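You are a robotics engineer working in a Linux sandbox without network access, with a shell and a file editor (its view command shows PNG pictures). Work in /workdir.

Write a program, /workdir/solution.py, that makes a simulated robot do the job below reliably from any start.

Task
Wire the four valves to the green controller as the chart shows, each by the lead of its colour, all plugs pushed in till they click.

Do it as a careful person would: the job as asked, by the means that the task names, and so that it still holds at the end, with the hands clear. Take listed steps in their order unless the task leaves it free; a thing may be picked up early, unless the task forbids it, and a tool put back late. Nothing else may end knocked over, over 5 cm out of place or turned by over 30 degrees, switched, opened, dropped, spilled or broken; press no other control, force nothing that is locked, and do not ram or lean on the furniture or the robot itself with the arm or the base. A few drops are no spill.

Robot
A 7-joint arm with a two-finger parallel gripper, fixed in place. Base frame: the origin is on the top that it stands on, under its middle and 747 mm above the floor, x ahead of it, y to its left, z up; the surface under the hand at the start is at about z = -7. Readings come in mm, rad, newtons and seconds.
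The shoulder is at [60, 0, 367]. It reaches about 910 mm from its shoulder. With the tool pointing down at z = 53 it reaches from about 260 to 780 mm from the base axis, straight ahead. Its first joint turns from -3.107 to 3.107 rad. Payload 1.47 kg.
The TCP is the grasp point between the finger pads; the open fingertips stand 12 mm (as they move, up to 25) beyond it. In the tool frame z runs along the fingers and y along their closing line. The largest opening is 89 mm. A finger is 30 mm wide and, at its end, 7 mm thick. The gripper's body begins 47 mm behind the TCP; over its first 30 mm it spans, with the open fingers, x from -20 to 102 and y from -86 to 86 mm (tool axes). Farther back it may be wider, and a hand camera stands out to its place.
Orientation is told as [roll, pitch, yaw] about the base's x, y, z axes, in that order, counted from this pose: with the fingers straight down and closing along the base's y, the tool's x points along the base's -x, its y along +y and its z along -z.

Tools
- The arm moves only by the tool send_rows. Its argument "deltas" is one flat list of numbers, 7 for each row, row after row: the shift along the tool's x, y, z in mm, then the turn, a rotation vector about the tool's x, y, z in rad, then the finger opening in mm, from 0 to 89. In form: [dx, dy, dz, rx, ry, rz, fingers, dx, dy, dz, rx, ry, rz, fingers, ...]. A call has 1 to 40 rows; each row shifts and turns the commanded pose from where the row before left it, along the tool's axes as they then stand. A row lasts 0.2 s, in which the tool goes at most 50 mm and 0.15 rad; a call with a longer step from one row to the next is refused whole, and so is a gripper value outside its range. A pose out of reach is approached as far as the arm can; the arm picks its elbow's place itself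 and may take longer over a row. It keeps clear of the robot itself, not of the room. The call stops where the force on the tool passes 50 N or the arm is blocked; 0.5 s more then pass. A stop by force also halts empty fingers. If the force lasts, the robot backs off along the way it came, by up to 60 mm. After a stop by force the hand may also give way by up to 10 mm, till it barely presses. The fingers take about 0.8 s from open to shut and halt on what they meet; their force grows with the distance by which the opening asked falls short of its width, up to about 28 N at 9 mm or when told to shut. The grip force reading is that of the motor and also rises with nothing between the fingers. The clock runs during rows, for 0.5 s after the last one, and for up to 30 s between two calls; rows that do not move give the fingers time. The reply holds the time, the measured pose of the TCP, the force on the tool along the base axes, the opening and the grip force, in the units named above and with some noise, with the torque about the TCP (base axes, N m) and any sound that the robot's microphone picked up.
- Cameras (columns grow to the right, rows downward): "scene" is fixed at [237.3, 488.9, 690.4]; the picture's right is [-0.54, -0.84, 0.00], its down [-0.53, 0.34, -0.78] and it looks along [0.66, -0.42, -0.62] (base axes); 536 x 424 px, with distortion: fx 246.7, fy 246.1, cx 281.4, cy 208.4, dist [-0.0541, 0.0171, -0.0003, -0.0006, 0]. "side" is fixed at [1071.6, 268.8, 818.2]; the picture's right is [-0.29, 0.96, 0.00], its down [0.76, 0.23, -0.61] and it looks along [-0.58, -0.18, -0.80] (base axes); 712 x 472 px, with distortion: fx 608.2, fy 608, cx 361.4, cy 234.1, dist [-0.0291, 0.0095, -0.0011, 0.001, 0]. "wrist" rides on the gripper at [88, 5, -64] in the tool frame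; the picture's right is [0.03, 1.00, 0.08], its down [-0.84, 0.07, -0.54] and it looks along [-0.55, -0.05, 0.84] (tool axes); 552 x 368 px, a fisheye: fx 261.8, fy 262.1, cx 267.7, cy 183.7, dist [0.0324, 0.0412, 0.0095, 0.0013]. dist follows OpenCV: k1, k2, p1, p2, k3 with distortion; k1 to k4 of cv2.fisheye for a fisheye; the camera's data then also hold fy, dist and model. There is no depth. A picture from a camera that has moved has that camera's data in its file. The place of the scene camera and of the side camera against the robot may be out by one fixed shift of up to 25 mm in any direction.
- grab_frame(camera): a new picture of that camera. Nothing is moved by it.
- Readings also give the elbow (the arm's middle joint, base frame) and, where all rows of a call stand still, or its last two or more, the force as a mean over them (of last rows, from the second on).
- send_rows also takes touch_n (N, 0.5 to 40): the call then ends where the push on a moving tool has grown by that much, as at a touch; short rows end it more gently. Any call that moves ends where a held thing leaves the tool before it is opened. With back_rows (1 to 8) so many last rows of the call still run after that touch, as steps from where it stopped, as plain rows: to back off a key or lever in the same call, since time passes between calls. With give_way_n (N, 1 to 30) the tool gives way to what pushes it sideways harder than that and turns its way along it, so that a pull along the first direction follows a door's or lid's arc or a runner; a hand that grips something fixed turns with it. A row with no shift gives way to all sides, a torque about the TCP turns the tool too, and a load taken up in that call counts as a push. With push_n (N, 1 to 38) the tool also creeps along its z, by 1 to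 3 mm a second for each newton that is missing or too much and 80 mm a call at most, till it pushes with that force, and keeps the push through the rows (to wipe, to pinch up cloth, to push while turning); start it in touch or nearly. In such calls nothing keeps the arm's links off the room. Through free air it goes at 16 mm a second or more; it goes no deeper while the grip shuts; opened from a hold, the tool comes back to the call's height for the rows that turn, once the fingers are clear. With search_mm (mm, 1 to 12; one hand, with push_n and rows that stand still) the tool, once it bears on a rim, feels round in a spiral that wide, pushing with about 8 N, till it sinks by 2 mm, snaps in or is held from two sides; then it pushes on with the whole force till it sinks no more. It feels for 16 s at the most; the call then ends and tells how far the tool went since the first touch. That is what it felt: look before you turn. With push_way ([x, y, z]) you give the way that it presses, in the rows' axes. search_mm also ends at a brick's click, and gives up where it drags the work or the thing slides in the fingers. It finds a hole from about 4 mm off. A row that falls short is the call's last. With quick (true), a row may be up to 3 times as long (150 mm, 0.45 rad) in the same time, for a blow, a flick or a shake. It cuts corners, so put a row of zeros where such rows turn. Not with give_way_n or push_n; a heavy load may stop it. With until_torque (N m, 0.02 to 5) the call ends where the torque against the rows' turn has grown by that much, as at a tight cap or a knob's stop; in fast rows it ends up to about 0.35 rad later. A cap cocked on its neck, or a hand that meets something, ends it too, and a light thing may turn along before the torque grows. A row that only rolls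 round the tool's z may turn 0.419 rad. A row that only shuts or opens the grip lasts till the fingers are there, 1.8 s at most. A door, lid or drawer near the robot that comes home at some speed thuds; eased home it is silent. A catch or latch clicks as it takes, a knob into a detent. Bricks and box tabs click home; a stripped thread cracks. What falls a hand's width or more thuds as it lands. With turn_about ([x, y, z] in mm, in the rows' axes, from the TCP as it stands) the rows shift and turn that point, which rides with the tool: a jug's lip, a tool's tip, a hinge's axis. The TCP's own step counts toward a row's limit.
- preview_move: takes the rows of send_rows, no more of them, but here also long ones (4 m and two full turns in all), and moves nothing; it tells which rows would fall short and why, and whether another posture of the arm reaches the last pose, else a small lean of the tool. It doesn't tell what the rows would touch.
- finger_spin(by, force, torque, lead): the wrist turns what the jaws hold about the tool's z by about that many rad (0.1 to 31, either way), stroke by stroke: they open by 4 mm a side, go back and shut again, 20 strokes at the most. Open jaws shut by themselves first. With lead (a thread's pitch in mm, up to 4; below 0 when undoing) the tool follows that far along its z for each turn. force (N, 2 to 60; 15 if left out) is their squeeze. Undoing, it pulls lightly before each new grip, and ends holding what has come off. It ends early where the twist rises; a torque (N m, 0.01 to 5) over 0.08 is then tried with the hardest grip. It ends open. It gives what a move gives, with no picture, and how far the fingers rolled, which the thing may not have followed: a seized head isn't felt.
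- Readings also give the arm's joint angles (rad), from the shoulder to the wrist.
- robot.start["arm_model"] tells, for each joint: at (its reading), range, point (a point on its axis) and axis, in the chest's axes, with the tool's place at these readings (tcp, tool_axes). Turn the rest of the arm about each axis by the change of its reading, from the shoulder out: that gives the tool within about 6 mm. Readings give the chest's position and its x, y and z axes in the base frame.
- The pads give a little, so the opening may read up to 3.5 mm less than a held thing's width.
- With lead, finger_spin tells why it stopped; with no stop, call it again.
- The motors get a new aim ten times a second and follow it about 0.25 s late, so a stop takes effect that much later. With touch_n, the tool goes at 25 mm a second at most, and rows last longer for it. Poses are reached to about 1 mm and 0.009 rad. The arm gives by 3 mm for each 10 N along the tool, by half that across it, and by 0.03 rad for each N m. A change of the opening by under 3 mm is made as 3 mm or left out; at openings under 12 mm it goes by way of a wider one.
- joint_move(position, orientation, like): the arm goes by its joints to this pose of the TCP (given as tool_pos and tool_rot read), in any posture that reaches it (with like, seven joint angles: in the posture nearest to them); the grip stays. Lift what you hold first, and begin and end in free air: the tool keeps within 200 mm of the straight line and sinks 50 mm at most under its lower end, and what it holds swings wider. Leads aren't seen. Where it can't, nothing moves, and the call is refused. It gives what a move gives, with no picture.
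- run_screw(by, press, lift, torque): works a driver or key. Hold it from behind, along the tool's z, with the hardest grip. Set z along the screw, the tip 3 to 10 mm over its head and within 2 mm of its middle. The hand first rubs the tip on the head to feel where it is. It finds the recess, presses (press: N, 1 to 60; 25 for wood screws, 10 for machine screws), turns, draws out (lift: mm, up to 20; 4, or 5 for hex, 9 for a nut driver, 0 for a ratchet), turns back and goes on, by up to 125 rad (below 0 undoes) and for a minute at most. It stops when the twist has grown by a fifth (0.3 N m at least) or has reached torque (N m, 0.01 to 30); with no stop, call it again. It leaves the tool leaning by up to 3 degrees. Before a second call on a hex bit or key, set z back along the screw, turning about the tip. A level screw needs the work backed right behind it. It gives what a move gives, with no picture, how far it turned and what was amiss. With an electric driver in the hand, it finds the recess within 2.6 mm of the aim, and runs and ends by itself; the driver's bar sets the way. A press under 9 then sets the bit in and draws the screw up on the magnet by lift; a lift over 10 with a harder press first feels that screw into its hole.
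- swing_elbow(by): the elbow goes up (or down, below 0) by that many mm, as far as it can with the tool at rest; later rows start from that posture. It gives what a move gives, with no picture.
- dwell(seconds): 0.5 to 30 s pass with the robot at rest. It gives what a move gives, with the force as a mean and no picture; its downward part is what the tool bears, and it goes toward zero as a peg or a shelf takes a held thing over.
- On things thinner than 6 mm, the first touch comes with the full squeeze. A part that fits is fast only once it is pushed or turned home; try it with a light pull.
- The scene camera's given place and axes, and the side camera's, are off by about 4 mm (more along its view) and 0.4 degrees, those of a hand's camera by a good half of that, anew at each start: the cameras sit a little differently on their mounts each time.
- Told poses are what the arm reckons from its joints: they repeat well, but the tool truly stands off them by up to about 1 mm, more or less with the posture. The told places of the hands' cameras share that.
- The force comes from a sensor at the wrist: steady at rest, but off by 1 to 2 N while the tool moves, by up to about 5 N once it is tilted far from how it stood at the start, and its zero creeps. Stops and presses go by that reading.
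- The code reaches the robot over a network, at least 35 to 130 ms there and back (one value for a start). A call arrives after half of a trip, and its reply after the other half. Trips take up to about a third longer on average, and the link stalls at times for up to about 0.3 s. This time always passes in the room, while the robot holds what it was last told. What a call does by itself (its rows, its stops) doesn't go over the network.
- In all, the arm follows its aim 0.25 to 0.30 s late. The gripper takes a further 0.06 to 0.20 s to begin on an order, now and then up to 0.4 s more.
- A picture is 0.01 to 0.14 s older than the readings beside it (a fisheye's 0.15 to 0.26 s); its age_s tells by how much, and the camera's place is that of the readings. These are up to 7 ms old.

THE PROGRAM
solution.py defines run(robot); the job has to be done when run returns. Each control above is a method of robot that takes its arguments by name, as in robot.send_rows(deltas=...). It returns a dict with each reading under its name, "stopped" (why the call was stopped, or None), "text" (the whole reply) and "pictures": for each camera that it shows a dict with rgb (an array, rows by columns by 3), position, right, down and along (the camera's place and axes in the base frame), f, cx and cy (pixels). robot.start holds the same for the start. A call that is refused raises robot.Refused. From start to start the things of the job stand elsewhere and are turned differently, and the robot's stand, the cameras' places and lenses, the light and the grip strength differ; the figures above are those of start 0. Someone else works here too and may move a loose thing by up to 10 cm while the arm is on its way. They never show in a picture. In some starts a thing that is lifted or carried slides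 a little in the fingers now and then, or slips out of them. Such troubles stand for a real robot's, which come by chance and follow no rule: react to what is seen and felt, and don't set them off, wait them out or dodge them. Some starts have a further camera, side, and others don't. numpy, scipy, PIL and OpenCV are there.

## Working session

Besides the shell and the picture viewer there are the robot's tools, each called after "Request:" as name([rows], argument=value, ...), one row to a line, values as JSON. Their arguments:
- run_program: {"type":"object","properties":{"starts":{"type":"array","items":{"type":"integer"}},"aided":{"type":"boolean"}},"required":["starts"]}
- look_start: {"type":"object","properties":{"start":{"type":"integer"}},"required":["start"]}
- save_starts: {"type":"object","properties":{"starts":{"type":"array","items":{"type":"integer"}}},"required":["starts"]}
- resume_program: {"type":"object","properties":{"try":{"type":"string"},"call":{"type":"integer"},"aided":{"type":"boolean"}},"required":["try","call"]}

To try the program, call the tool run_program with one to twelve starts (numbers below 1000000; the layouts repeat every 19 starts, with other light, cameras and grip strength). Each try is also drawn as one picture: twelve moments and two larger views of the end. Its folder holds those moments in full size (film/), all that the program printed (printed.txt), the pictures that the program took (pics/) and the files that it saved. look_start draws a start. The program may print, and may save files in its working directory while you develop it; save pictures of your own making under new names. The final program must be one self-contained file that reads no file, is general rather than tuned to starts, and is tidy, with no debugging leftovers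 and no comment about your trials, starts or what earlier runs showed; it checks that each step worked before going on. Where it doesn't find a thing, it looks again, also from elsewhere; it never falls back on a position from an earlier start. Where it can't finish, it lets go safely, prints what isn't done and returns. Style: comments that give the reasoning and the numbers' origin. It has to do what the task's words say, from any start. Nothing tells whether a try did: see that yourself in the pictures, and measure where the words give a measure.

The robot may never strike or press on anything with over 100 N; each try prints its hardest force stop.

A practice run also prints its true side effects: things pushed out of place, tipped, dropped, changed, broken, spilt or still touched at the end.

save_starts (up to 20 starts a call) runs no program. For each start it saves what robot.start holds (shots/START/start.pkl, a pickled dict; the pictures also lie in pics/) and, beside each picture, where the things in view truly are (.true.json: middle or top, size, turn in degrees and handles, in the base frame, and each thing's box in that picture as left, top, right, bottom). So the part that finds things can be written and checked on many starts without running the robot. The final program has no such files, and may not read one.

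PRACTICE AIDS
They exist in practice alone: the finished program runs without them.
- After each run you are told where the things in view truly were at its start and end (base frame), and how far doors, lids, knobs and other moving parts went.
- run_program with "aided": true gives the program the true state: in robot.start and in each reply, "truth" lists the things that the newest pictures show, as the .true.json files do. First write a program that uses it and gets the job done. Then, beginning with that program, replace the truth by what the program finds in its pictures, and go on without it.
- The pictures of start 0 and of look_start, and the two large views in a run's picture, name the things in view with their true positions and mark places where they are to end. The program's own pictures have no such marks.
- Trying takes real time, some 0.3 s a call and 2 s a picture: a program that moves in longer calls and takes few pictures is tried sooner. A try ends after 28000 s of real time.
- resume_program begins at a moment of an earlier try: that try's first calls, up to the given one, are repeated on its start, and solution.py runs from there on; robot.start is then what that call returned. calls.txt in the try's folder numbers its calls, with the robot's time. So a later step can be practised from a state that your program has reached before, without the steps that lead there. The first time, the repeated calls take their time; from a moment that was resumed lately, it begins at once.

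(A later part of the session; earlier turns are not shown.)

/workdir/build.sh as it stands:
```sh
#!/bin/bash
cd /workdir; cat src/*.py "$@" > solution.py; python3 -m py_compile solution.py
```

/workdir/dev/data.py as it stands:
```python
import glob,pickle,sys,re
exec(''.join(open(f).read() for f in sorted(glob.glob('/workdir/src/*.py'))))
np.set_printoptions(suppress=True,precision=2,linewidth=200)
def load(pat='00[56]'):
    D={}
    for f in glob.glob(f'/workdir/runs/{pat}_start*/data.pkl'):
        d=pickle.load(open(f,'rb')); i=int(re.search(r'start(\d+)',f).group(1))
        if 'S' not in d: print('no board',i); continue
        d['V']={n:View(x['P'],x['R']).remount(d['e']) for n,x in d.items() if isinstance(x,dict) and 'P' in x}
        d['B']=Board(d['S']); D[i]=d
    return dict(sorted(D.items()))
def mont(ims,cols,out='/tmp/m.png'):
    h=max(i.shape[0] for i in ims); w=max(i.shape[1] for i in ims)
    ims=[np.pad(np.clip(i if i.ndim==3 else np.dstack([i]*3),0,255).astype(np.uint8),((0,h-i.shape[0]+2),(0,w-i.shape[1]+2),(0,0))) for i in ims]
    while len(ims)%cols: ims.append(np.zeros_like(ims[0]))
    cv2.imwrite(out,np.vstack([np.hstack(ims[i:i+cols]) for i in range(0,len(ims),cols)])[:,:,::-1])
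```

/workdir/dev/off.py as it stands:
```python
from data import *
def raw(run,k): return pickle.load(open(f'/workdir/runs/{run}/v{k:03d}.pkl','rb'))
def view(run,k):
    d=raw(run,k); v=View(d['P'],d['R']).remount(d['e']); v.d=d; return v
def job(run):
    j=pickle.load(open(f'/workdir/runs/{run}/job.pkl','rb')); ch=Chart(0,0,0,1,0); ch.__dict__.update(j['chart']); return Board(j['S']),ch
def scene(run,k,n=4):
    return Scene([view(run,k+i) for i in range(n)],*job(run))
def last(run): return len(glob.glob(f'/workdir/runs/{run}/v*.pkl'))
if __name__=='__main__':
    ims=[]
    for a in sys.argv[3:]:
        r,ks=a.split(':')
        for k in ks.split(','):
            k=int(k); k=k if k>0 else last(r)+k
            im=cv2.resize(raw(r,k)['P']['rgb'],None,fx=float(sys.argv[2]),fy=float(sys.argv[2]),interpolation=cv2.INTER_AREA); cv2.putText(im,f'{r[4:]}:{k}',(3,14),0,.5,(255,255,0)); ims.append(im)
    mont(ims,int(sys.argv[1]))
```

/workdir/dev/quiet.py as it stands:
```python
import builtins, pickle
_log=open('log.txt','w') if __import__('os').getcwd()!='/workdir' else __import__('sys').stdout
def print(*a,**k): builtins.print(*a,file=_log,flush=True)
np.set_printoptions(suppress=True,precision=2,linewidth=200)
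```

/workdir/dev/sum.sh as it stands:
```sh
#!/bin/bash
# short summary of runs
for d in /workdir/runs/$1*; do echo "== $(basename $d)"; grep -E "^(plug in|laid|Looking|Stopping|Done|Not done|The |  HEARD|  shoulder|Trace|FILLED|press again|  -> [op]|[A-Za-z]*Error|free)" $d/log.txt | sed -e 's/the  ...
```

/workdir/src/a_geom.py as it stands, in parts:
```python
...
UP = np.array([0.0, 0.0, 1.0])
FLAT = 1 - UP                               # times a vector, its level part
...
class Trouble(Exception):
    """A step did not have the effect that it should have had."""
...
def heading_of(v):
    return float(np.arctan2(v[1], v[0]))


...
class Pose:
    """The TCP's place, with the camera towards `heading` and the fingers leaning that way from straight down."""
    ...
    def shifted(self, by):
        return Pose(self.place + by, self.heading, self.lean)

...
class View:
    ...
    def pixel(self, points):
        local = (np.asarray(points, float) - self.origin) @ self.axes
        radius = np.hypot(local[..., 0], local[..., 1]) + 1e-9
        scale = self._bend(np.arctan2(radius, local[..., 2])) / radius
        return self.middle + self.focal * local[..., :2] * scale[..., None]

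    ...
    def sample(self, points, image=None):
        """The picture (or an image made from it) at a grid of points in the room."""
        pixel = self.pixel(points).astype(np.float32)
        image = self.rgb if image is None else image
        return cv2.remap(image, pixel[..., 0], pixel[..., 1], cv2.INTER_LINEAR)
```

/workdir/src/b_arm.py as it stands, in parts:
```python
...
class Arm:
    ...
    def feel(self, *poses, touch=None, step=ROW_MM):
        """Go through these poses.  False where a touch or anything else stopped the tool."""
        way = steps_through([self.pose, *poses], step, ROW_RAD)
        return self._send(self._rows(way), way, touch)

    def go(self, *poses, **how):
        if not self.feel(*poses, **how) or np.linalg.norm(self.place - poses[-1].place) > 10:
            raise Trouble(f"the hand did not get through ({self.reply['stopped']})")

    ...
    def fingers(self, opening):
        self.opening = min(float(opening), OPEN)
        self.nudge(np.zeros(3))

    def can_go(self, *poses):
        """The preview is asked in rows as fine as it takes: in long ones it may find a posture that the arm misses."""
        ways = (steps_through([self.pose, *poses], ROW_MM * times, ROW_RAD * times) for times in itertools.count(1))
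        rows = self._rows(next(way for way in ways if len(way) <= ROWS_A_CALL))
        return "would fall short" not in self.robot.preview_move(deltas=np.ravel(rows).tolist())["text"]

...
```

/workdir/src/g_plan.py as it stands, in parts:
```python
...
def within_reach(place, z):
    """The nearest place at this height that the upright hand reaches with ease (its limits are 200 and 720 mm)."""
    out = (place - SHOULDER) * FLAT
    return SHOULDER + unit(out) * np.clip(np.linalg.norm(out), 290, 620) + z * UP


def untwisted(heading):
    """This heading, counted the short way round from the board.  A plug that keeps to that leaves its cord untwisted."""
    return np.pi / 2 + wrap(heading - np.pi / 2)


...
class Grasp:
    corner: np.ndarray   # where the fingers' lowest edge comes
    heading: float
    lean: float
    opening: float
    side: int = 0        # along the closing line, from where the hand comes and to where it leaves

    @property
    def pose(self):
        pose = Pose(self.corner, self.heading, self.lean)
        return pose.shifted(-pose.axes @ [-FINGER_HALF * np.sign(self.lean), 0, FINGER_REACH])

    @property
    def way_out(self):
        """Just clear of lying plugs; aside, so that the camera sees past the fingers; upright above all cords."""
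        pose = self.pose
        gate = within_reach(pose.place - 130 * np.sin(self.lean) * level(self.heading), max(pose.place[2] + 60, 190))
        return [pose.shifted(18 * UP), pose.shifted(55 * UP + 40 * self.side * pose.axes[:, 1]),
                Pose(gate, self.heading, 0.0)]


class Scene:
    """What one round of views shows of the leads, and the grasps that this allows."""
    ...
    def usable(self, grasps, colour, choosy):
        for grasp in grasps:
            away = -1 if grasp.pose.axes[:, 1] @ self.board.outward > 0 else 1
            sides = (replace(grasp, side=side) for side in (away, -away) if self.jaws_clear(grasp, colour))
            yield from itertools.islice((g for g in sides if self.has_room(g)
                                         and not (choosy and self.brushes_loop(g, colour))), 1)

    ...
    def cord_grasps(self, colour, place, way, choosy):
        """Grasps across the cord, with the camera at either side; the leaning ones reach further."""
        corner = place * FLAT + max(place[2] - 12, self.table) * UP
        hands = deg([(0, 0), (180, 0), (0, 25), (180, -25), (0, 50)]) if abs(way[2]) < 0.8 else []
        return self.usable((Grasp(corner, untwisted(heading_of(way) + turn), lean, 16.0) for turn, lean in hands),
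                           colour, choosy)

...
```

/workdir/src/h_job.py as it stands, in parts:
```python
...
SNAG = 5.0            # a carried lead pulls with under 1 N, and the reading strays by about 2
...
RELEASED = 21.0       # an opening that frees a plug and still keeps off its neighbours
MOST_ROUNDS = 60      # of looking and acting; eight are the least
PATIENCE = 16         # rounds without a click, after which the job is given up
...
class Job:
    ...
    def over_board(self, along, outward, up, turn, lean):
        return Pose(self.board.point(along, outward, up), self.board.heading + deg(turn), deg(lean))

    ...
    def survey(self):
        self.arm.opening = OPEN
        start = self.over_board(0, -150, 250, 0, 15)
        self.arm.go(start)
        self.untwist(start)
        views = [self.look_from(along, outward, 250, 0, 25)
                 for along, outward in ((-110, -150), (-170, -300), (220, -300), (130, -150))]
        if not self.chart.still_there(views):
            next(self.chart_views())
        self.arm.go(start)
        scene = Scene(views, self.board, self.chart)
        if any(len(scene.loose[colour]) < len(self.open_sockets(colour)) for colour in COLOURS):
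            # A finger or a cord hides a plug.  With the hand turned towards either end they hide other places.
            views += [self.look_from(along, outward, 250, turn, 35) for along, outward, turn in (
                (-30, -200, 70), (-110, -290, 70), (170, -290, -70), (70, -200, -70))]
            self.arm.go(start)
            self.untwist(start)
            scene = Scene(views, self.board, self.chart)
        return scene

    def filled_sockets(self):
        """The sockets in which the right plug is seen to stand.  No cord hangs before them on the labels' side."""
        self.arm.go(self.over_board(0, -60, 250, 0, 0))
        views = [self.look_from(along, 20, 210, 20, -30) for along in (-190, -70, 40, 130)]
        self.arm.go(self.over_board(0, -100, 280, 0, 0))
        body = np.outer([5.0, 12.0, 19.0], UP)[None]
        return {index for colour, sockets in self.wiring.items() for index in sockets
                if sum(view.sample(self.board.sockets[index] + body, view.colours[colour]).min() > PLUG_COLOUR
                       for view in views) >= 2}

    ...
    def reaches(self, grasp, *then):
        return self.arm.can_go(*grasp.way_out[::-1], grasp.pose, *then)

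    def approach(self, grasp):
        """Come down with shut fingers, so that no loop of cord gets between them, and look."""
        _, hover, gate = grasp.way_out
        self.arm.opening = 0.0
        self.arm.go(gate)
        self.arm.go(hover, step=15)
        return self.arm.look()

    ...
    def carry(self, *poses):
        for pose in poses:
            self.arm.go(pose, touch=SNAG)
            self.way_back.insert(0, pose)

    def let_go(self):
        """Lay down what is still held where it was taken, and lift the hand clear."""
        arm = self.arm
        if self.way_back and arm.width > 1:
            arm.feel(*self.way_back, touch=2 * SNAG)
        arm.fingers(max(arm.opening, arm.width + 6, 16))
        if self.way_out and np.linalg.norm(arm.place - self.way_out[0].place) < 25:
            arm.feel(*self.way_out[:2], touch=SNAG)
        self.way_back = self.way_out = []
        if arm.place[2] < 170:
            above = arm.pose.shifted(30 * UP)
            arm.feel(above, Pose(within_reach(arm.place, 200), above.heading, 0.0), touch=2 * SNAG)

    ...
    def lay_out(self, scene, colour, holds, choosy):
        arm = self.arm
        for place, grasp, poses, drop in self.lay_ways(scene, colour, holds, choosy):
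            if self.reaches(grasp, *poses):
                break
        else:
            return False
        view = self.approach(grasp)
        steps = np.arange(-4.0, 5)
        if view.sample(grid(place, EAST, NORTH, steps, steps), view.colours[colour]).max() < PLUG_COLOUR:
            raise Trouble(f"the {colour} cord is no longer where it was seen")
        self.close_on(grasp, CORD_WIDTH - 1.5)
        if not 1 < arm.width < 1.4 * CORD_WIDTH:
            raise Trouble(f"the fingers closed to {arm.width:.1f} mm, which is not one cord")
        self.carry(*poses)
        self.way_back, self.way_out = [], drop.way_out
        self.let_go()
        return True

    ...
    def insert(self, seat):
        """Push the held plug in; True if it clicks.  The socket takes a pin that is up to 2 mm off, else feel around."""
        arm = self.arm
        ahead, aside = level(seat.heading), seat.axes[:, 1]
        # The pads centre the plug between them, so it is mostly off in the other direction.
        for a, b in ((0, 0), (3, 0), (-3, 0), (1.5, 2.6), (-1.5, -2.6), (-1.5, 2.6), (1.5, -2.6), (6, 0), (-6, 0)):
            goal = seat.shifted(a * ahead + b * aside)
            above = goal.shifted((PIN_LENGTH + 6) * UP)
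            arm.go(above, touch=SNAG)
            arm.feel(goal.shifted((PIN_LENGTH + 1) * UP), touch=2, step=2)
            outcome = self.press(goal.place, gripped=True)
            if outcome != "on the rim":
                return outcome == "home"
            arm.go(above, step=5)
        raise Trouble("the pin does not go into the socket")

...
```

```bash
cd /workdir/dev; cat > t1.py <<'EOF'
from off import *
W={'green':[2,6],'yellow':[0,3],'blue':[4,7],'red':[1,5]}; col={i:c for c,S in W.items() for i in S}; ims=[]
for r in sorted(x.split('/')[-1] for x in glob.glob('/workdir/runs/011_start*')):
    B,ch=job(r); L=open(f'/workdir/runs/{r}/log.txt').read()
    k=int(re.search(r'\[v(\d+) call \d+\]\nFILLED',L).group(1)); V=[view(r,k-3+i) for i in range(4)]
    body=np.outer([5.0,12.0,19.0],UP)[None]
    print(r,' '.join(f"{i}:"+','.join(f'{10*v.sample(B.sockets[i]+body,v.colours[col[i]]).min():.0f}' for v in V) for i in range(8)))
    if r[-1] in '17':
        for v in V[:2]+V[3:]:
            im=v.rgb.astype(np.uint8).copy()
            for S in B.sockets:
                for p in v.pixel(S+body[0]): cv2.circle(im,tuple(p.round().astype(int).tolist()),0,(255,0,255),-1)
            ims.append(im)
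mont(ims,3)
EOF
python3 t1.py; grep -B12 -A3 "through (None)" ../runs/011_start7/log.txt | cut -c1-150 | tail -9;  grep -m1 -B5 -A3 "Looking again" ../runs/011_start2/log.txt | cut -c1-150
```

```text
011_start1 0:7,0,0,0 1:6,6,0,0 2:5,6,6,0 3:7,7,8,7 4:6,7,7,6 5:7,6,7,7 6:6,5,5,5 7:7,7,7,7
011_start2 0:7,0,0,0 1:7,6,0,0 2:5,5,6,5 3:7,7,7,7 4:6,6,7,6 5:7,7,7,6 6:6,5,6,5 7:7,7,7,6
011_start5 0:6,6,0,0 1:6,5,6,0 2:5,5,5,4 3:7,6,6,6 4:6,6,6,6 5:6,6,7,6 6:5,5,5,5 7:0,6,7,7
011_start6 0:8,7,0,0 1:6,6,0,0 2:5,6,6,5 3:7,8,8,8 4:0,7,7,7 5:7,7,7,7 6:6,6,6,5 7:7,7,7,6
011_start7 0:9,0,0,0 1:7,7,0,0 2:6,7,7,0 3:9,8,9,8 4:7,7,7,7 5:8,7,8,8 6:6,7,6,5 7:7,7,7,7
011_start9 0:7,6,0,0 1:6,6,0,0 2:5,5,5,5 3:7,7,7,7 4:6,6,7,7 5:6,6,7,7 6:5,5,5,5 7:7,6,6,6
   push [-0.12  0.21  3.91] [-1.27 -1.48 12.08] 13.5 
   push [-0.12  0.51  3.21] [-1.41 -1.67 13.88] 13.5 
   push [-0.22  0.01  0.51] [1.   1.11 9.47] 13.5 heard: snap
   push [-0.22  0.41 -0.39] [-1.38 -0.15 11.84] 13.5 
  -> home
Looking again: the hand did not get through (None).
SURVEY call 460 t 803.8 [0, 1, 2, 3, 4, 5, 6]
    [v69 call 465]
    [v70 call 468]
  loose {'r': [], 'y': [], 'g': [], 'b': [(809, -162, 3, 12)]}
lay? blue 19 True
  approach [ 774. -168.   -4.] [ 6. 25.] 16 1
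    [v78 call 510]
  closed [ 774. -168.   -4.] [ 6. 25.] 16 1 0.3 2.7
Looking again: the hand did not get through (stopped in row 4: the force on the tool changed by as much as was asked; the commanded pose now lies on t
SURVEY call 522 t 917.4 [0, 1, 2, 3, 4, 5, 6]
    [v79 call 527]
    [v80 call 530]
```

View /tmp/m.png

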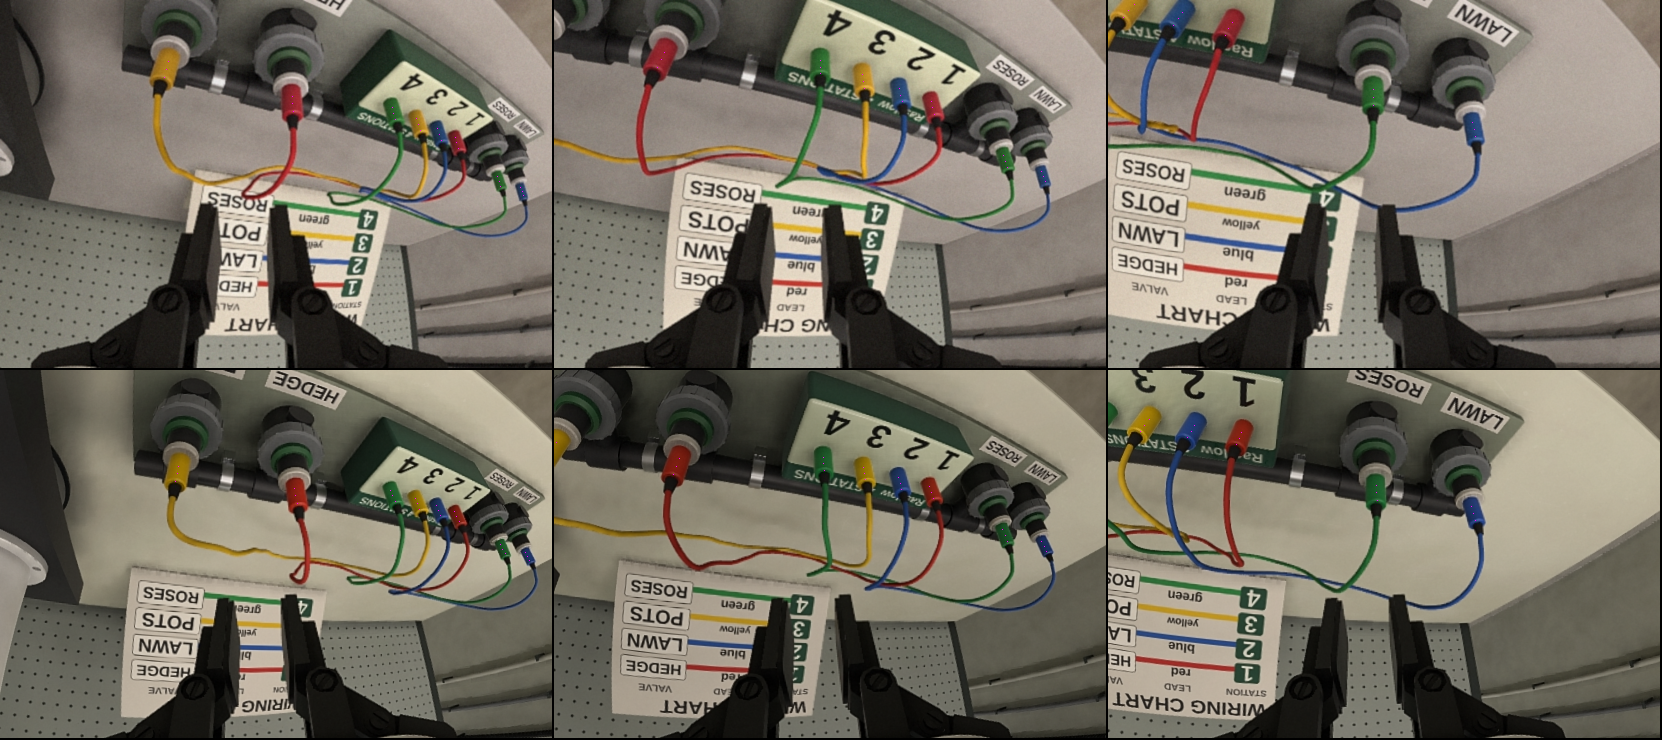

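```bash
cd /workdir; sed -i 's/for along in (-190, -70, 40, 130)/for along in (-210, -140, -20, 110)/' src/h_job.py; for s in 1 5; do grep -m1 -B12 -A32 "on the rim" runs/011_start$s/log.txt | grep -vE "approach" | cut -c1-110 | awk '!/push/ || ++n<14'; done; echo; awk '$1>=455 && $1<=460' runs/011_start7/trace.txt | cut -c1-170; echo;  awk '$1>=515 && $1<=520' runs/011_start2/trace.txt | cut -c1-170; echo; grep -B8 -A1 "left the tool" runs/011_start6/trace.txt | cut -c1-170; grep -B3 -A1 "left the tool" runs/011_start5/trace.txt | cut -c1-170; grep -B7 -A9 thud runs/011_start6/log.txt | cut -c1-130
```

```text
  closed [759.  40.  -2.] [23. 50.] 26 -1 0.2 13.9
    [v95 call 570] true blue plug [-1.3 -0.4 31.3] tilt 95
  in hand [-0.15  0.   -0.18] 13.9 centre [-1.51  0.   31.39]
    [v96 call 578] true blue plug [-0.2 -0.4 31.6] tilt 5
  in hand [0.01 0.   0.01] 13.9 centre [-1.5  0.  31.4]
   push [-0.03  0.24  8.82] [-0.19 -0.05  0.16] 13.9 
   push [0.17 0.24 8.72] [-1.38 -0.41  3.08] 13.9 
   push [0.07 0.24 8.72] [-0.73 -0.12  4.15] 13.9 
   push [0.07 0.24 8.72] [-2.24 -0.44  6.82] 13.9 
   push [0.17 0.24 8.72] [-3.16 -0.7   8.43] 13.9 
   push [0.37 0.14 8.62] [-3.74 -1.04  9.86] 13.9 
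   push [0.27 0.04 8.62] [-3.51 -0.82 11.9 ] 13.9 
  -> on the rim
   push [ 0.08 -0.36  8.82] [-0.14  0.24  0.07] 13.9 
   push [ 0.38 -0.26  8.62] [-1.27 -0.14  2.63] 13.9 
   push [ 0.28 -0.26  8.52] [-0.77  0.04  4.02] 13.9 
   push [ 0.28 -0.26  8.52] [-1.41 -0.13  5.32] 13.9 
   push [ 0.38 -0.16  8.52] [-3.02 -0.61  8.07] 13.9 
   push [ 0.38 -0.16  8.42] [-3.95 -0.93  9.56] 13.9 
  -> on the rim
  -> home
SURVEY call 625 t 1126.2 [0, 1, 3, 4, 5, 7]
    [v97 call 630]
    [v98 call 633]
    [v99 call 636]
    [v100 call 639]
  loose {'r': [], 'y': [], 'g': [(702, -39, 5, -10), (164, -112, 5, 165)], 'b': []}
lay? green 0 True
lay? green 0 False
    [v96 call 594]
  closed [682. -62.  -1.] [12. 57.] 26 1 0.4 13.9
    [v97 call 603] true blue plug [-2.6  1.9 30. ] tilt 96
  in hand [-0.09  0.   -0.15] 13.9 centre [-4.4   0.   30.99]
    [v98 call 611] true blue plug [-3.7  0.5 29.7] tilt 8
  in hand [-0.23  0.   -0.36] 13.9 centre [-4.63  0.   30.63]
   push [ 0.03 -0.08  9.33] [ 0.15 -0.01  1.61] 13.9 
   push [ 0.03 -0.08  9.33] [-1.26 -0.36  4.12] 13.9 
   push [0.13 0.02 9.23] [-2.65 -0.53  6.53] 13.9 
   push [0.03 0.02 9.13] [-1.87 -0.55  7.58] 13.9 
   push [0.33 0.02 9.03] [-2.96 -0.75  9.99] 13.9 
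   push [ 0.23 -0.08  9.03] [-2.18  0.01 11.18] 13.9 
  -> on the rim
   push [ 0.35 -0.04  9.13] [-0.29 -0.09  1.18] 13.9 
   push [ 0.35 -0.04  9.03] [-1.37 -0.41  3.88] 13.9 
   push [0.45 0.06 9.03] [-2.45 -0.61  5.74] 13.9 
   push [ 0.25 -0.04  9.03] [-1.03  0.34  6.06] 13.9 
   push [0.35 0.06 9.03] [-2.79 -0.74  9.14] 13.9 
   push [ 0.45 -0.04  8.93] [-3.33 -0.16 10.44] 13.9 
  -> on the rim
   push [ 0.22 -0.23  8.33] [ 0.04 -0.15  0.37] 13.9 
  -> home
    [v99 call 658]
    [v100 call 661]
    [v101 call 664]
    [v102 call 667]
FILLED [0, 1, 2, 3, 4, 5, 6, 7]
Done: all eight plugs have clicked and are seen in their sockets.

455 792.7 [478.5 207.9  86.6] [ 96. -48.] F [-1.87  0.57 11.83] w 13.5 q [ 3.08 -1.25 -2.01  1.69 -1.42  1.93 -0.19] None 
456 793.9 [478.3 207.5  86.8] [ 96. -47.] F [2.29 3.18 2.55] w 13.5 q [ 3.06 -1.25 -2.01  1.7  -1.43  1.93 -0.18] None 
457 795.7 [478.3 207.5  86.8] [ 96. -47.] F [-0.42  0.62  0.42] w 20.8 q [ 3.06 -1.25 -2.01  1.7  -1.43  1.93 -0.18] None 
458 798.2 [474.1 240.5 118.9] [ 96. -47.] F [-0.3  0.5  0.4] w 20.8 q [ 3.06 -1.65 -1.57  1.61 -1.79  2.39 -0.21] None 
459 799.6 [474.  240.5 118.8] [ 96. -47.] F [-0.51  0.79  0.26] w 26.7 q [ 3.06 -1.65 -1.57  1.61 -1.79  2.39 -0.21] None 
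460 803.8 [474.  241.  199.7] [96.  0.] F [-0.48  0.89  0.13] w 26.7 q [ 2.48 -1.7  -1.29  2.06 -1.56  1.87 -0.3 ] None 

515 888.1 [ 776.7 -167.4   27.1] [ 6. 25.] F [-0.07 -0.53  0.66] w 2.7 q [-0.23  1.16 -0.01  1.27  0.48  0.33 -0.75] None 
516 890.5 [ 776.6 -167.1   63. ] [ 6. 25.] F [-0.3  -0.35 -0.38] w 2.7 q [-0.21  1.07 -0.04  1.32  0.46  0.37 -0.72] None 
517 893.8 [ 753.6 -116.2   77. ] [-5. 12.] F [-0.44 -0.32 -0.4 ] w 2.7 q [ 0.02  1.02 -0.26  1.32  0.39  0.63 -0.3 ] None 
518 897.1 [ 736.9 -113.8   34.1] [-4. 13.] F [-1.43  0.26  3.5 ] w 2.7 q [ 0.01  1.05 -0.22  1.41  0.41  0.49 -0.35] stopped in row 4: the force on the tool changed by as
519 903.6 [ 775.9 -167.6   28.4] [ 6. 25.] F [-0.37 -0.35 -0.08] w 2.7 q [-0.23  1.16 -0.    1.27  0.44  0.33 -0.72] None 
520 905.2 [ 775.9 -167.7   28.3] [ 6. 25.] F [-0.26 -0.35 -0.05] w 16.0 q [-0.23  1.16 -0.    1.27  0.44  0.33 -0.72] None 

401 691.8 [280.6 -60.8  41.1] [163.  57.] F [ 1.44  0.01 -0.57] w 26.1 q [ 2.09 -0.96 -2.42  2.13 -0.52  1.4  -2.66] None 
402 694.7 [280.2 -59.5  22.9] [163.  57.] F [1.4 0.2 0.4] w 26.1 q [ 2.1  -1.02 -2.44  2.1  -0.55  1.38 -2.65] stopped in row 12: the force on the tool changed by as much
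403 695.9 [279.9 -59.3  23.6] [163.  57.] F [ 1.43  0.36 -0.42] w 26.1 q [ 2.1  -1.01 -2.44  2.1  -0.55  1.38 -2.65] None 
404 697.5 [279.9 -59.3  23.6] [163.  57.] F [ 1.41  0.34 -0.4 ] w 13.5 q [ 2.1  -1.01 -2.44  2.1  -0.55  1.38 -2.65] None 
405 699.2 [279.2 -59.9  41.6] [159.  57.] F [ 1.71  0.28 -0.69] w 13.5 q [ 2.04 -0.97 -2.41  2.14 -0.51  1.39 -2.63] None 
406 702.4 [265.1 -96.7  78.9] [159.  57.] F [ 1.57  0.08 -1.08] w 13.5 q [ 1.94 -0.84 -2.37  2.18 -0.5   1.46 -2.72] None 
407 703.4 [265.1 -96.7  78.8] [159.  57.] F [ 1.54  0.11 -1.09] w 13.5 q [ 1.94 -0.84 -2.37  2.18 -0.5   1.46 -2.72] None 
409 preview every row is in reach
410 709.5 [380.6 -98.8 150.5] [159.  19.] F [ 0.4  0.4 -0.5] w 0.0 q [ 1.6  -0.37 -1.92  2.42 -0.39  0.97 -2.78] stopped in row 7: the held thing left the tool; the comma
411 710.9 [380.2 -98.9 150.2] [159.  19.] F [ 0.55  0.17 -0.19] w 15.9 q [ 1.6  -0.37 -1.92  2.42 -0.39  0.97 -2.78] None 
569 1030.7 [661.5 -54.5  28. ] [-10.  50.] F [-0.04 -0.01 -0.64] w 25.8 q [ 0.    1.05 -0.04  2.07  0.12 -0.85  0.05] None 
570 1032.4 [661.5 -54.5  28. ] [-10.  50.] F [ 0.03 -0.01 -0.66] w 14.3 q [ 0.    1.05 -0.04  2.07  0.12 -0.85  0.05] None 
571 1034.1 [660.1 -53.4  44.3] [-10.  50.] F [ 0.13  0.01 -0.86] w 14.3 q [ 0.01  0.99 -0.05  2.11  0.13 -0.82  0.04] None 
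572 1035.6 [656.9 -72.7  62.3] [-10.  50.] F [ 0.   0.2 -0.6] w 0.0 q [-0.04  0.93 -0.05  2.15  0.08 -0.81  0.05] stopped in row 1: the held thing left the tool; the comm
573 1037.3 [656.8 -72.7  62.2] [-10.  50.] F [ 0.1   0.06 -0.64] w 16.0 q [-0.04  0.93 -0.05  2.15  0.08 -0.81  0.05] None 
  loose {'r': [], 'y': [], 'g': [(261, -53, 4, 159)], 'b': [(640, -184, 4, 25), (110, -176, 4, 172)]}
plug in green 2 [261. -53.   4.] [267. -55.  -2.] [159.  57.] 26 -1
  approach [267. -55.  -2.] [159.  57.] 26 -1
    [v59 call 399]
  closed [268. -56.  -2.] [163.  57.] 26 -1 -0.8 13.5
    [v60 call 408] true green plug [-4.4  1.2 31.5] tilt 90
  in hand [-0.19  0.   -0.3 ] 13.5 centre [-4.23  0.   30.5 ]
  HEARD heard: thud
Looking again: the hand did not get through (stopped in row 7: the held thing left the tool; the commanded pose is now the measure
SURVEY call 412 t 713.9 [0, 1, 3, 5, 6]
    [v61 call 417]
    [v62 call 420]
    [v63 call 423]
    [v64 call 426]
  loose {'r': [], 'y': [], 'g': [(324, -91, 4, 156)], 'b': [(640, -184, 4, 25), (109, -176, 4, 172)]}
plug in green 2 [324. -91.   4.] [330. -93.  -2.] [156.  57.] 26 -1
  approach [330. -93.  -2.] [156.  57.] 26 -1
```

```bash
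cd /workdir; for d in runs/009* runs/011*; do echo -n "$d: "; grep snap $d/trace.txt | sed 's/.*q \[ *//' | awk '{printf "%s ",$1}'; echo; done; grep -E -B3 "closed to 0.0" runs/011_start7/log.txt | grep -E "approach|\[v" | head -8 | tr '\n' ' '; cd dev; cat > t1.py <<'EOF'
from off import *
ims=[]
for r in ['011_start7','011_start2']:
    L=open(f'/workdir/runs/{r}/log.txt').read()
    for m in list(re.finditer(r'approach \[(.*?)\].*\n\s+\[v(\d+).*\n.* 0\.0\nLooking again: the fingers closed to 0.0',L))[:9:3]:
        v=view(r,int(m.group(2))); p=np.array(m.group(1).split(),float)+12*UP; im=v.rgb.astype(np.uint8).copy()
        for dz in (0,-20,20): cv2.circle(im,tuple(v.pixel(p+dz*UP).round().astype(int).tolist()),4 if dz==0 else 1,(255,0,255) if dz<=0 else (0,255,255),1)
        ims.append(im); print(p)
mont(ims,3)
EOF
python3 t1.py
```

```text
runs/009_start0: -0.3 1.14 0.14 0.74 0.55 0.6 -0.08 
runs/009_start10: 0.06 -1.07 0.56 0.62 2.89 0.3 1.21 0.54 
runs/009_start4: -0.22 0.92 0.37 0.46 -0.05 0.94 -0.64 
runs/009_start9: 0.61 1.09 0.48 1.59 0.58 2.42 0.2 
runs/011_start1: 0.07 0.89 0.27 1.04 2.99 0.47 0.34 1.46 
runs/011_start2: 0.26 -0.05 0.29 0.83 0.42 -1.76 2.93 0.43 
runs/011_start5: 0.38 0.91 -0.11 0.33 0.28 -1.84 2.86 0.28 
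runs/011_start6: -0.19 -0.31 0.57 1.16 0.48 -1.8 2.93 0.5 
runs/011_start7: 0.84 0.96 1.29 1.07 1.33 1.18 3.07 0.8 
runs/011_start9: 0.35 -1.57 1.06 0.3 1.43 0.41 3.02 0.48 
  approach [314.  64.  84.] [130.   0.] 16 -1     [v105 call 639]   approach [315.  63.  83.] [132.   0.] 16 -1     [v118 call 695]   approach [313.  65.  83.] [129.   0.] 16 -1     [v131 call 751]   approach [314.  64.  81.] [131.   0.] 16 -1     [v144 call 807] [314.  64.  96.]
[314.  64.  93.]
[310.  68.  96.]
[318.   5. 125.]
[296.  20. 109.]
[296.  22. 105.]
```

View /tmp/m.png

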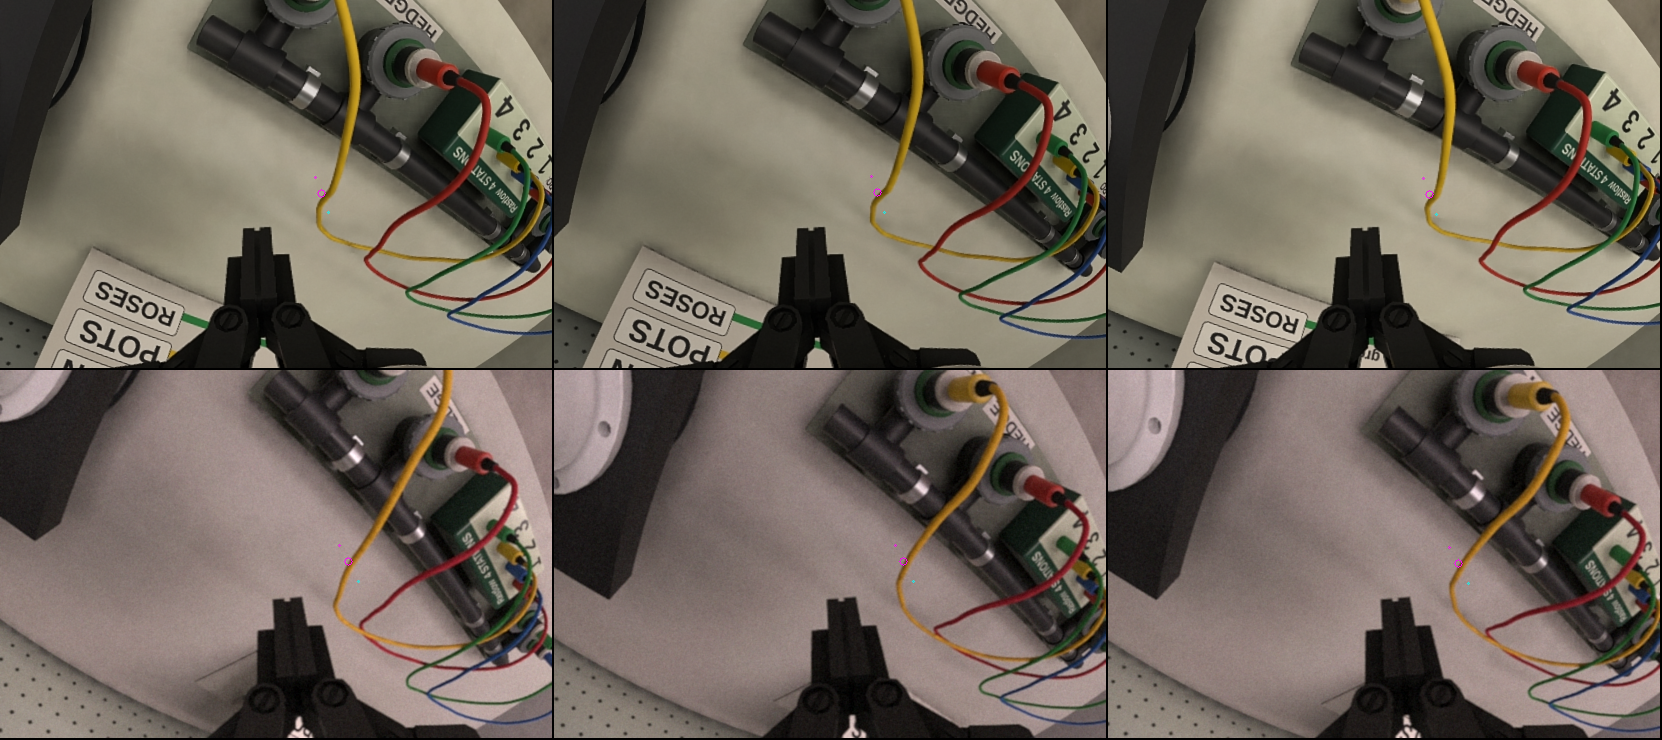

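```bash
cd /workdir && cat > dev/ed.py <<'EOF'
import re
class F:
    def __init__(s,n): s.p='/workdir/'+n; s.s=open(s.p).read()
    def rep(s,a,b):
        assert s.s.count(a)==1,(s.s.count(a),a); s.s=s.s.replace(a,b); return s
    def between(s,a,b,new):
        i=s.s.index(a); j=s.s.index(b,i) if b else len(s.s); s.s=s.s[:i]+new+s.s[j:]; return s
    def save(s): open(s.p,'w').write(s.s)
EOF
cd dev; python3 - <<'EOF'
from ed import F
f=F('src/g_plan.py')
f.rep('''    side: int = 0        # along the closing line, from where the hand comes and to where it leaves
''','''    side: int = 0        # along the closing line, from where the hand comes and to where it leaves
    clear: float = 18.0  # the height at which it does so: just over a lying plug
''')
f.rep('''"""Just clear of lying plugs; aside,''','''"""Just clear; aside,''')
f.rep('pose.shifted(18 * UP)','pose.shifted(self.clear * UP)')
f.rep('''        return self.usable((Grasp(corner, untwisted(heading_of(way) + turn), lean, 16.0) for turn, lean in hands),
                           colour, choosy)''','''        # A cord in the air is less well known, and it climbs across the fingers' width.
        opening, clear = (26.0, 45.0) if place[2] > self.table + 15 else (16.0, 22.0)
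        return self.usable((Grasp(corner, untwisted(heading_of(way) + turn), lean, opening, clear=clear)
                            for turn, lean in hands), colour, choosy)''')
f.save()
f=F('src/h_job.py')
f.rep('start = self.over_board(0, -150, 250, 0, 15)','start = self.over_board(80, -150, 250, 0, 0)')
f.rep('''        return self.arm.can_go(*grasp.way_out[::-1], grasp.pose, *then)''','''        return self.arm.can_go(replace(self.arm.pose, heading=grasp.heading), *grasp.way_out[::-1], grasp.pose, *then)''')
f.rep('''        self.arm.go(gate)
''','''        # Turned first, while the elbow is still ahead of the shoulder; else the first joint winds up to its limit.
        self.arm.go(replace(self.arm.pose, heading=gate.heading), gate)
''')
f.rep('''        self.carry(*poses)
''','''        self.carry(*poses[:2], drop.pose.shifted(20 * UP))
        arm.feel(drop.pose, touch=3)   # a plug that hangs close to the fingers meets the table before them
''')
f.rep('((0, 0), (3, 0), (-3, 0), (1.5, 2.6), (-1.5, -2.6), (-1.5, 2.6), (1.5, -2.6), (6, 0), (-6, 0))','PROBES')
f.rep('''        # The pads centre the plug between them, so it is mostly off in the other direction.
''','')
f.rep('''MOST_ROUNDS = 60 ''','''# Where to feel for a socket, ahead and aside.  The pads centre a plug sideways, but it may tip between them.
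PROBES = ((0, 0), (-3, 0), (3, 0), (-6, 0), (6, 0), (-1.5, 2.6), (-1.5, -2.6), (1.5, -2.6), (1.5, 2.6))
MOST_ROUNDS = 60 ''')
f.rep('np.linalg.norm(arm.place - self.way_out[0].place) < 25','np.linalg.norm(arm.place - self.way_out[0].place) < 52')
f.save()
EOF
cat > t_drop.py <<'EOF'

_pi=Job.plug_in; _ca=Job.carry; _done=set(); _cur=[None]
def _plug_in(self,scene,plug,grasp,index):
    _cur[0]=index
    try: _pi(self,scene,plug,grasp,index)
    finally: _cur[0]=None
def _carry(self,*poses):
    i=_cur[0]
    if i is None or len(poses)!=3 or i in _done: return _ca(self,*poses)
    _done.add(i); r=np.random.default_rng(int(self.board.origin[0]*10)+i).choice([0,.5,.8,1])
    a,b=poses[1:]
    _ca(self,poses[0],a,Pose(a.place+r*(b.place-a.place),b.heading,r*b.lean))
    print('free: DROP at',r); self.arm.fingers(30); self.arm.fingers(0); self.way_back=[]
    raise Trouble('dropped')
Job.plug_in=_plug_in; Job.carry=_carry
EOF
cd ..; sed -n '/def let_go/,/def take_plug/p' src/h_job.py
```

```text
    def let_go(self):
        """Lay down what is still held where it was taken, and lift the hand clear."""
        arm = self.arm
        if self.way_back and arm.width > 1:
            arm.feel(*self.way_back, touch=2 * SNAG)
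        arm.fingers(max(arm.opening, arm.width + 6, 16))
        if self.way_out and np.linalg.norm(arm.place - self.way_out[0].place) < 52:
            arm.feel(*self.way_out[:2], touch=SNAG)
        self.way_back = self.way_out = []
        if arm.place[2] < 170:
            above = arm.pose.shifted(30 * UP)
            arm.feel(above, Pose(within_reach(arm.place, 200), above.heading, 0.0), touch=2 * SNAG)

    def take_plug(self, scene, plug, grasp):
```

```bash
cd /workdir/dev; python3 - <<'EOF'
from ed import F
f=F('src/h_job.py')
f.rep('np.linalg.norm(arm.place - self.way_out[0].place) < 52','np.linalg.norm((arm.place - self.way_out[0].place) * FLAT) < 10 and arm.place[2] < 170')
f.between('        if self.way_out and np','    def take_plug','''        if self.way_out and np.linalg.norm((arm.place - self.way_out[0].place) * FLAT) < 10:
            arm.feel(*(pose for pose in self.way_out[:2] if pose.place[2] > arm.place[2]), touch=SNAG)
        self.way_back, self.way_out = [], []
        if arm.place[2] < 170:
            above = arm.pose.shifted(30 * UP)
            arm.feel(above, Pose(within_reach(arm.place, 200), above.heading, 0.0), touch=2 * SNAG)

''')
f.save()
EOF
cd ..; ./build.sh dev/quiet.py dev/debug.py dev/t_drop.py; cp -r src dev/src_v3
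```

```text
(no output)
```

Request:
run_program(starts=[11,12,13], aided=true)

```text
start 11: the program ran to its end; ended at 3124 s after 1784 calls; force stops 0; side effects: none; picture: runs/012_start11/film.png
truly, at the start (base frame, mm): red lead middle [596.0, -78.0, 0.0]; red plug middle [870.0, -88.0, 4.0], turned -81.0 degrees; red plug middle [321.0, -65.0, 4.0], turned -84.0 degrees; blue lead middle [561.0, -194.0, 0.0]; blue plug middle [831.0, -226.0, 4.0], turned -123.0 degrees; blue plug middle [299.0, -154.0, 4.0], turned -143.0 degrees; yellow lead middle [530.0, -51.0, 0.0]; yellow plug middle [800.0, -58.0, 4.0], turned 95.0 degrees; yellow plug middle [263.0, -11.0, 4.0], turned -117.0 degrees; green lead middle [547.0, -87.0, 1.0]; green plug middle [811.0, -151.0, 4.0], turned 110.0 degrees; green plug middle [287.0, 20.0, 4.0], turned -104.0 degrees; wiring chart middle [515.0, -323.0, 121.0], turned -175.0 degrees
truly, at the end (base frame, mm): red lead middle [455.0, 32.0, 70.0]; red plug middle [561.0, 98.0, 63.0], turned -117.0 degrees; red plug middle [363.0, 113.0, 87.0], turned -172.0 degrees; blue lead middle [641.0, -50.0, 18.0]; blue plug middle [783.0, 112.0, 18.0], turned -154.0 degrees; blue plug middle [421.0, 1.0, 5.0], turned -156.0 degrees; yellow lead middle [392.0, 44.0, 76.0]; yellow plug middle [495.0, 105.0, 64.0], turned 64.0 degrees; yellow plug middle [280.0, 121.0, 87.0], turned -30.0 degrees; green lead middle [527.0, 21.0, 71.0]; green plug middle [658.0, 84.0, 87.0], turned -163.0 degrees; green plug middle [461.0, 108.0, 63.0], turned 75.0 degrees; wiring chart middle [515.0, -323.0, 121.0], turned -175.0 degrees

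start 12: the program ran to its end; ended at 2952 s after 1634 calls; force stops 0; side effects: none; picture: runs/012_start12/film.png
truly, at the start (base frame, mm): red lead middle [437.0, 52.0, -1.0]; red plug middle [709.0, 44.0, 3.0], turned 74.0 degrees; red plug middle [207.0, -44.0, 3.0], turned -18.0 degrees; blue lead middle [579.0, -5.0, -1.0]; blue plug middle [860.0, 33.0, 3.0], turned -79.0 degrees; blue plug middle [298.0, -52.0, 3.0], turned 100.0 degrees; yellow lead middle [561.0, 67.0, -2.0]; yellow plug middle [837.0, 89.0, 3.0], turned 94.0 degrees; yellow plug middle [287.0, 37.0, 3.0], turned -83.0 degrees; green lead middle [518.0, 4.0, -1.0]; green plug middle [787.0, -38.0, 3.0], turned -121.0 degrees; green plug middle [240.0, -36.0, 3.0], turned 98.0 degrees; wiring chart middle [464.0, -203.0, 119.0], turned -164.0 degrees
truly, at the end (base frame, mm): red lead middle [494.0, 84.0, 18.0]; red plug middle [568.0, 159.0, 38.0], turned -89.0 degrees; red plug middle [293.0, 163.0, 18.0], turned 163.0 degrees; blue lead middle [606.0, 10.0, 16.0]; blue plug middle [675.0, 24.0, 4.0], turned -35.0 degrees; blue plug middle [708.0, 32.0, 3.0], turned 179.0 degrees; yellow lead middle [585.0, 35.0, 17.0]; yellow plug middle [516.0, 74.0, 3.0], turned -6.0 degrees; yellow plug middle [473.0, 44.0, 5.0], turned 74.0 degrees; green lead middle [576.0, 69.0, 43.0]; green plug middle [646.0, 209.0, 90.0], turned 22.0 degrees; green plug middle [350.0, -21.0, 3.0], turned -113.0 degrees; wiring chart middle [464.0, -203.0, 119.0], turned -164.0 degrees

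start 13: the program ran to its end; ended at 1589 s after 946 calls; force stops 0; side effects: none; picture: runs/012_start13/film.png
truly, at the start (base frame, mm): red lead middle [440.0, -64.0, 4.0]; red plug middle [667.0, -57.0, 7.0], turned 150.0 degrees; red plug middle [207.0, -39.0, 7.0], turned -110.0 degrees; blue lead middle [496.0, -82.0, 3.0]; blue plug middle [769.0, -146.0, 7.0], turned -112.0 degrees; blue plug middle [232.0, -98.0, 7.0], turned -145.0 degrees; yellow lead middle [570.0, -3.0, 3.0]; yellow plug middle [841.0, 11.0, 7.0], turned -86.0 degrees; yellow plug middle [301.0, -41.0, 7.0], turned -161.0 degrees; green lead middle [521.0, -19.0, 3.0]; green plug middle [797.0, -67.0, 7.0], turned 74.0 degrees; green plug middle [253.0, -25.0, 7.0], turned -84.0 degrees; wiring chart middle [449.0, -272.0, 136.0], turned 174.0 degrees
truly, at the end (base frame, mm): red lead middle [489.0, -44.0, 3.0]; red plug middle [692.0, -67.0, 7.0], turned 27.0 degrees; red plug middle [264.0, -42.0, 7.0], turned -147.0 degrees; blue lead middle [617.0, -7.0, 29.0]; blue plug middle [734.0, 97.0, 23.0], turned -130.0 degrees; blue plug middle [495.0, 137.0, 67.0], turned 155.0 degrees; yellow lead middle [466.0, 37.0, 30.0]; yellow plug middle [582.0, 167.0, 67.0], turned 1.0 degrees; yellow plug middle [247.0, 97.0, 23.0], turned 96.0 degrees; green lead middle [582.0, -4.0, 27.0]; green plug middle [724.0, 122.0, 23.0], turned -152.0 degrees; green plug middle [459.0, 124.0, 67.0], turned 171.0 degrees
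```

```bash
cd /workdir; sed -i 's/| cut -c1-110/-e "s\/Looking again: \/!\/" -e "s\/ lead can.t be taken as it lies.\/ NOWAY\/" -e "\/^FILLED\/s\/, \/\/g" -e "s\/the force on the tool changed by as much as was asked\/TOUCH\/" -e "s\/  HEARD heard: \/\/" | cut -c1-110/' dev/sum.sh; dev/sum.sh 012; for d in runs/012*; do echo -n "$d: "; grep snap $d/trace.txt | sed 's/.*q \[ *//' | awk '{printf "%s ",$1}'; echo; done
```

```text
== 012_start11
lay|lay|lay|lay|+yellow 3|free: DROP at 0.5|!dropped.|+yellow 0|free: DROP at 1.0|!dropped.|lay|+yellow 3|  -> on the rim|lay|+green 2|free: DROP at 0.0|thud|!dropped.|+green 6|free: DROP at 0.8|!dropped.|FILLED [3]|lay|lay|+yellow 0|  -> on the rim|  -> on the rim|  -> on the rim|  -> on the rim|  -> part way|  shoulder|  -> part way|  shoulder|  -> part way|!the plug did not click.|lay|+yellow 0|  -> on the rim|FILLED [03]|+green 2|FILLED [023]|lay|+green 6|+red 5|free: DROP at 0.5|!dropped.|+red 1|free: DROP at 0.8|!dropped.|FILLED [0236]|lay|FILLED [0236]|+red 5|FILLED [02356]|lay|+red 1|lay|+blue 4|free: DROP at 0.5|!dropped.|lay|lay|lay|lay|+blue 7|free: DROP at 1.0|!dropped.|The blue NOWAY|The blue NOWAY|The blue NOWAY|The blue NOWAY|The blue NOWAY|The blue NOWAY|The blue NOWAY|The blue NOWAY|lay|Not done: these leads are not plugged in at both ends: blue.|
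== 012_start12
+yellow 3|free: DROP at 0.0|thud|!dropped.|lay|lay|lay|+red 1|free: DROP at 0.5|thud|!dropped.|FILLED []|+red 5|free: DROP at 0.5|!dropped.|FILLED []|The red NOWAY|+blue 4|free: DROP at 0.0|thud|!dropped.|FILLED []|The red NOWAY|lay|lay|FILLED []|The blue NOWAY|+green 2|free: DROP at 0.8|!dropped.|FILLED []|The blue NOWAY|FILLED []|+green 6|free: DROP at 0.5|thud|!dropped.|lay|lay|lay|+green 6|lay|lay|FILLED [6]|The yellow NOWAY|FILLED [6]|The red NOWAY|lay|FILLED [6]|The yellow NOWAY|FILLED [6]|The red NOWAY|lay|FILLED [6]|The red NOWAY|lay|FILLED [6]|The red NOWAY|lay|FILLED [6]|The red NOWAY|lay|FILLED [6]|The red NOWAY|lay|lay|lay|lay|lay|lay|lay|lay|lay|Not done: these leads are not plugged in at both ends: red, yellow, green, blue.|
== 012_start13
lay|+yellow 3|free: DROP at 0.8|!dropped.|FILLED []|lay|FILLED []|+yellow 0|free: DROP at 0.8|!dropped.|+green 2|free: DROP at 0.8|!dropped.|FILLED [2]|press again 2|  shoulder|  -> part way|  shoulder|  -> part way|!the plug did not click.|FILLED [2]|press again 2|  shoulder|  -> part way|  shoulder|  -> part way|!the plug did not click.|FILLED [2]|press again 2|  shoulder|  -> part way|  shoulder|  -> part way|!the plug did not click.|+red 1|free: DROP at 0.0|thud|!dropped.|lay|lay|lay|lay|+blue 4|free: DROP at 1.0|!dropped.|FILLED []|+blue 7|free: DROP at 0.8|!dropped.|FILLED []|The blue NOWAY|FILLED []|The yellow NOWAY|FILLED []|+green 6|free: DROP at 1.0|!dropped.|Not done: these leads are not plugged in at both ends: red, yellow, green, blue.|
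runs/012_start11: 0.28 -0.01 1.33 0.47 0.22 -0.32 
runs/012_start12: 0.55 
runs/012_start13: 
```

```bash
cd /workdir/dev; cat >> off.py <<'EOF'
def surveys(run):
    """(first view, number of survey views, clicked, text of round)"""
    L=open(f'/workdir/runs/{run}/log.txt').read(); out=[]
    for blk in L.split('SURVEY')[1:]:
        ks=[int(k) for k in re.findall(r'\[v(\d+)',blk.split('loose')[0])]
        ks=[k for n,k in enumerate(ks) if len(ks)%4==0 or not 4<=n<4+len(ks)%4]
        out.append((ks,set(eval(blk.splitlines()[0].split(' ',5)[5])),blk[blk.find('loose'):]))
    return out
WIR={'green':[2,6],'yellow':[0,3],'blue':[4,7],'red':[1,5]}
def fake(run,n):
    ks,cl,txt=surveys(run)[n]; B,ch=job(run); J=Job.__new__(Job); J.board=B; J.chart=ch; J.wiring=WIR; J.clicked=cl
    return J,Scene([view(run,k) for k in ks],B,ch),txt
EOF
cat > t1.py <<'EOF'
from off import *
ims=[]
for r in ['012_start11','012_start12','012_start13']:
    prev=None
    for n,(ks,cl,txt) in enumerate(surveys(r)):
        m=re.search(r"The (\w+) lead can't",txt)
        if m and m.group(1)!=prev:
            prev=m.group(1); print(r,n,prev,txt.splitlines()[0][:200],re.findall(r'lay\? .*',txt))
            im=view(r,ks[3]).rgb.astype(np.uint8).copy(); cv2.putText(im,f'{r[-2:]}:{n} {prev}',(5,20),0,.7,(255,0,255),2); ims.append(im[:300])
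mont(ims[:12],3)
EOF
python3 t1.py
```

```text
012_start11 32 blue loose {'r': [], 'y': [], 'g': [], 'b': [(780, 117, 10, -2), (426, 12, 21, -72)]} ['lay? blue 0 False', 'lay? blue 0 False']
012_start12 6 red loose {'r': [], 'y': [(531, -20, 3, 11), (379, 9, 3, 144)], 'g': [(244, -34, 3, -168), (783, -36, 3, -32)], 'b': [(714, 34, 3, -4), (181, -77, 3, -154)]} []
012_start12 9 blue loose {'r': [(604, 122, 36, 78)], 'y': [(468, -14, 6, 169), (427, 64, 3, 116)], 'g': [(240, -35, 3, -170), (785, -37, 3, -35)], 'b': [(618, 17, 3, 164)]} ['lay? blue 2 False', 'lay? blue 0 False']
012_start12 17 yellow loose {'r': [(612, 157, 43, -19)], 'y': [], 'g': [(387, 159, 17, 129)], 'b': [(731, 78, 3, 87), (673, 20, 3, 48)]} ['lay? red 1 False', 'lay? red 0 False', 'lay? blue 18 False']
012_start12 19 red loose {'r': [], 'y': [], 'g': [(387, 159, 18, 129)], 'b': [(738, 63, 3, 78), (674, 20, 3, 49)]} ['lay? blue 18 False']
012_start13 15 blue loose {'r': [(686, -58, 7, -63), (267, -45, 7, 127)], 'y': [], 'g': [(818, -71, 7, 12)], 'b': []} []
```

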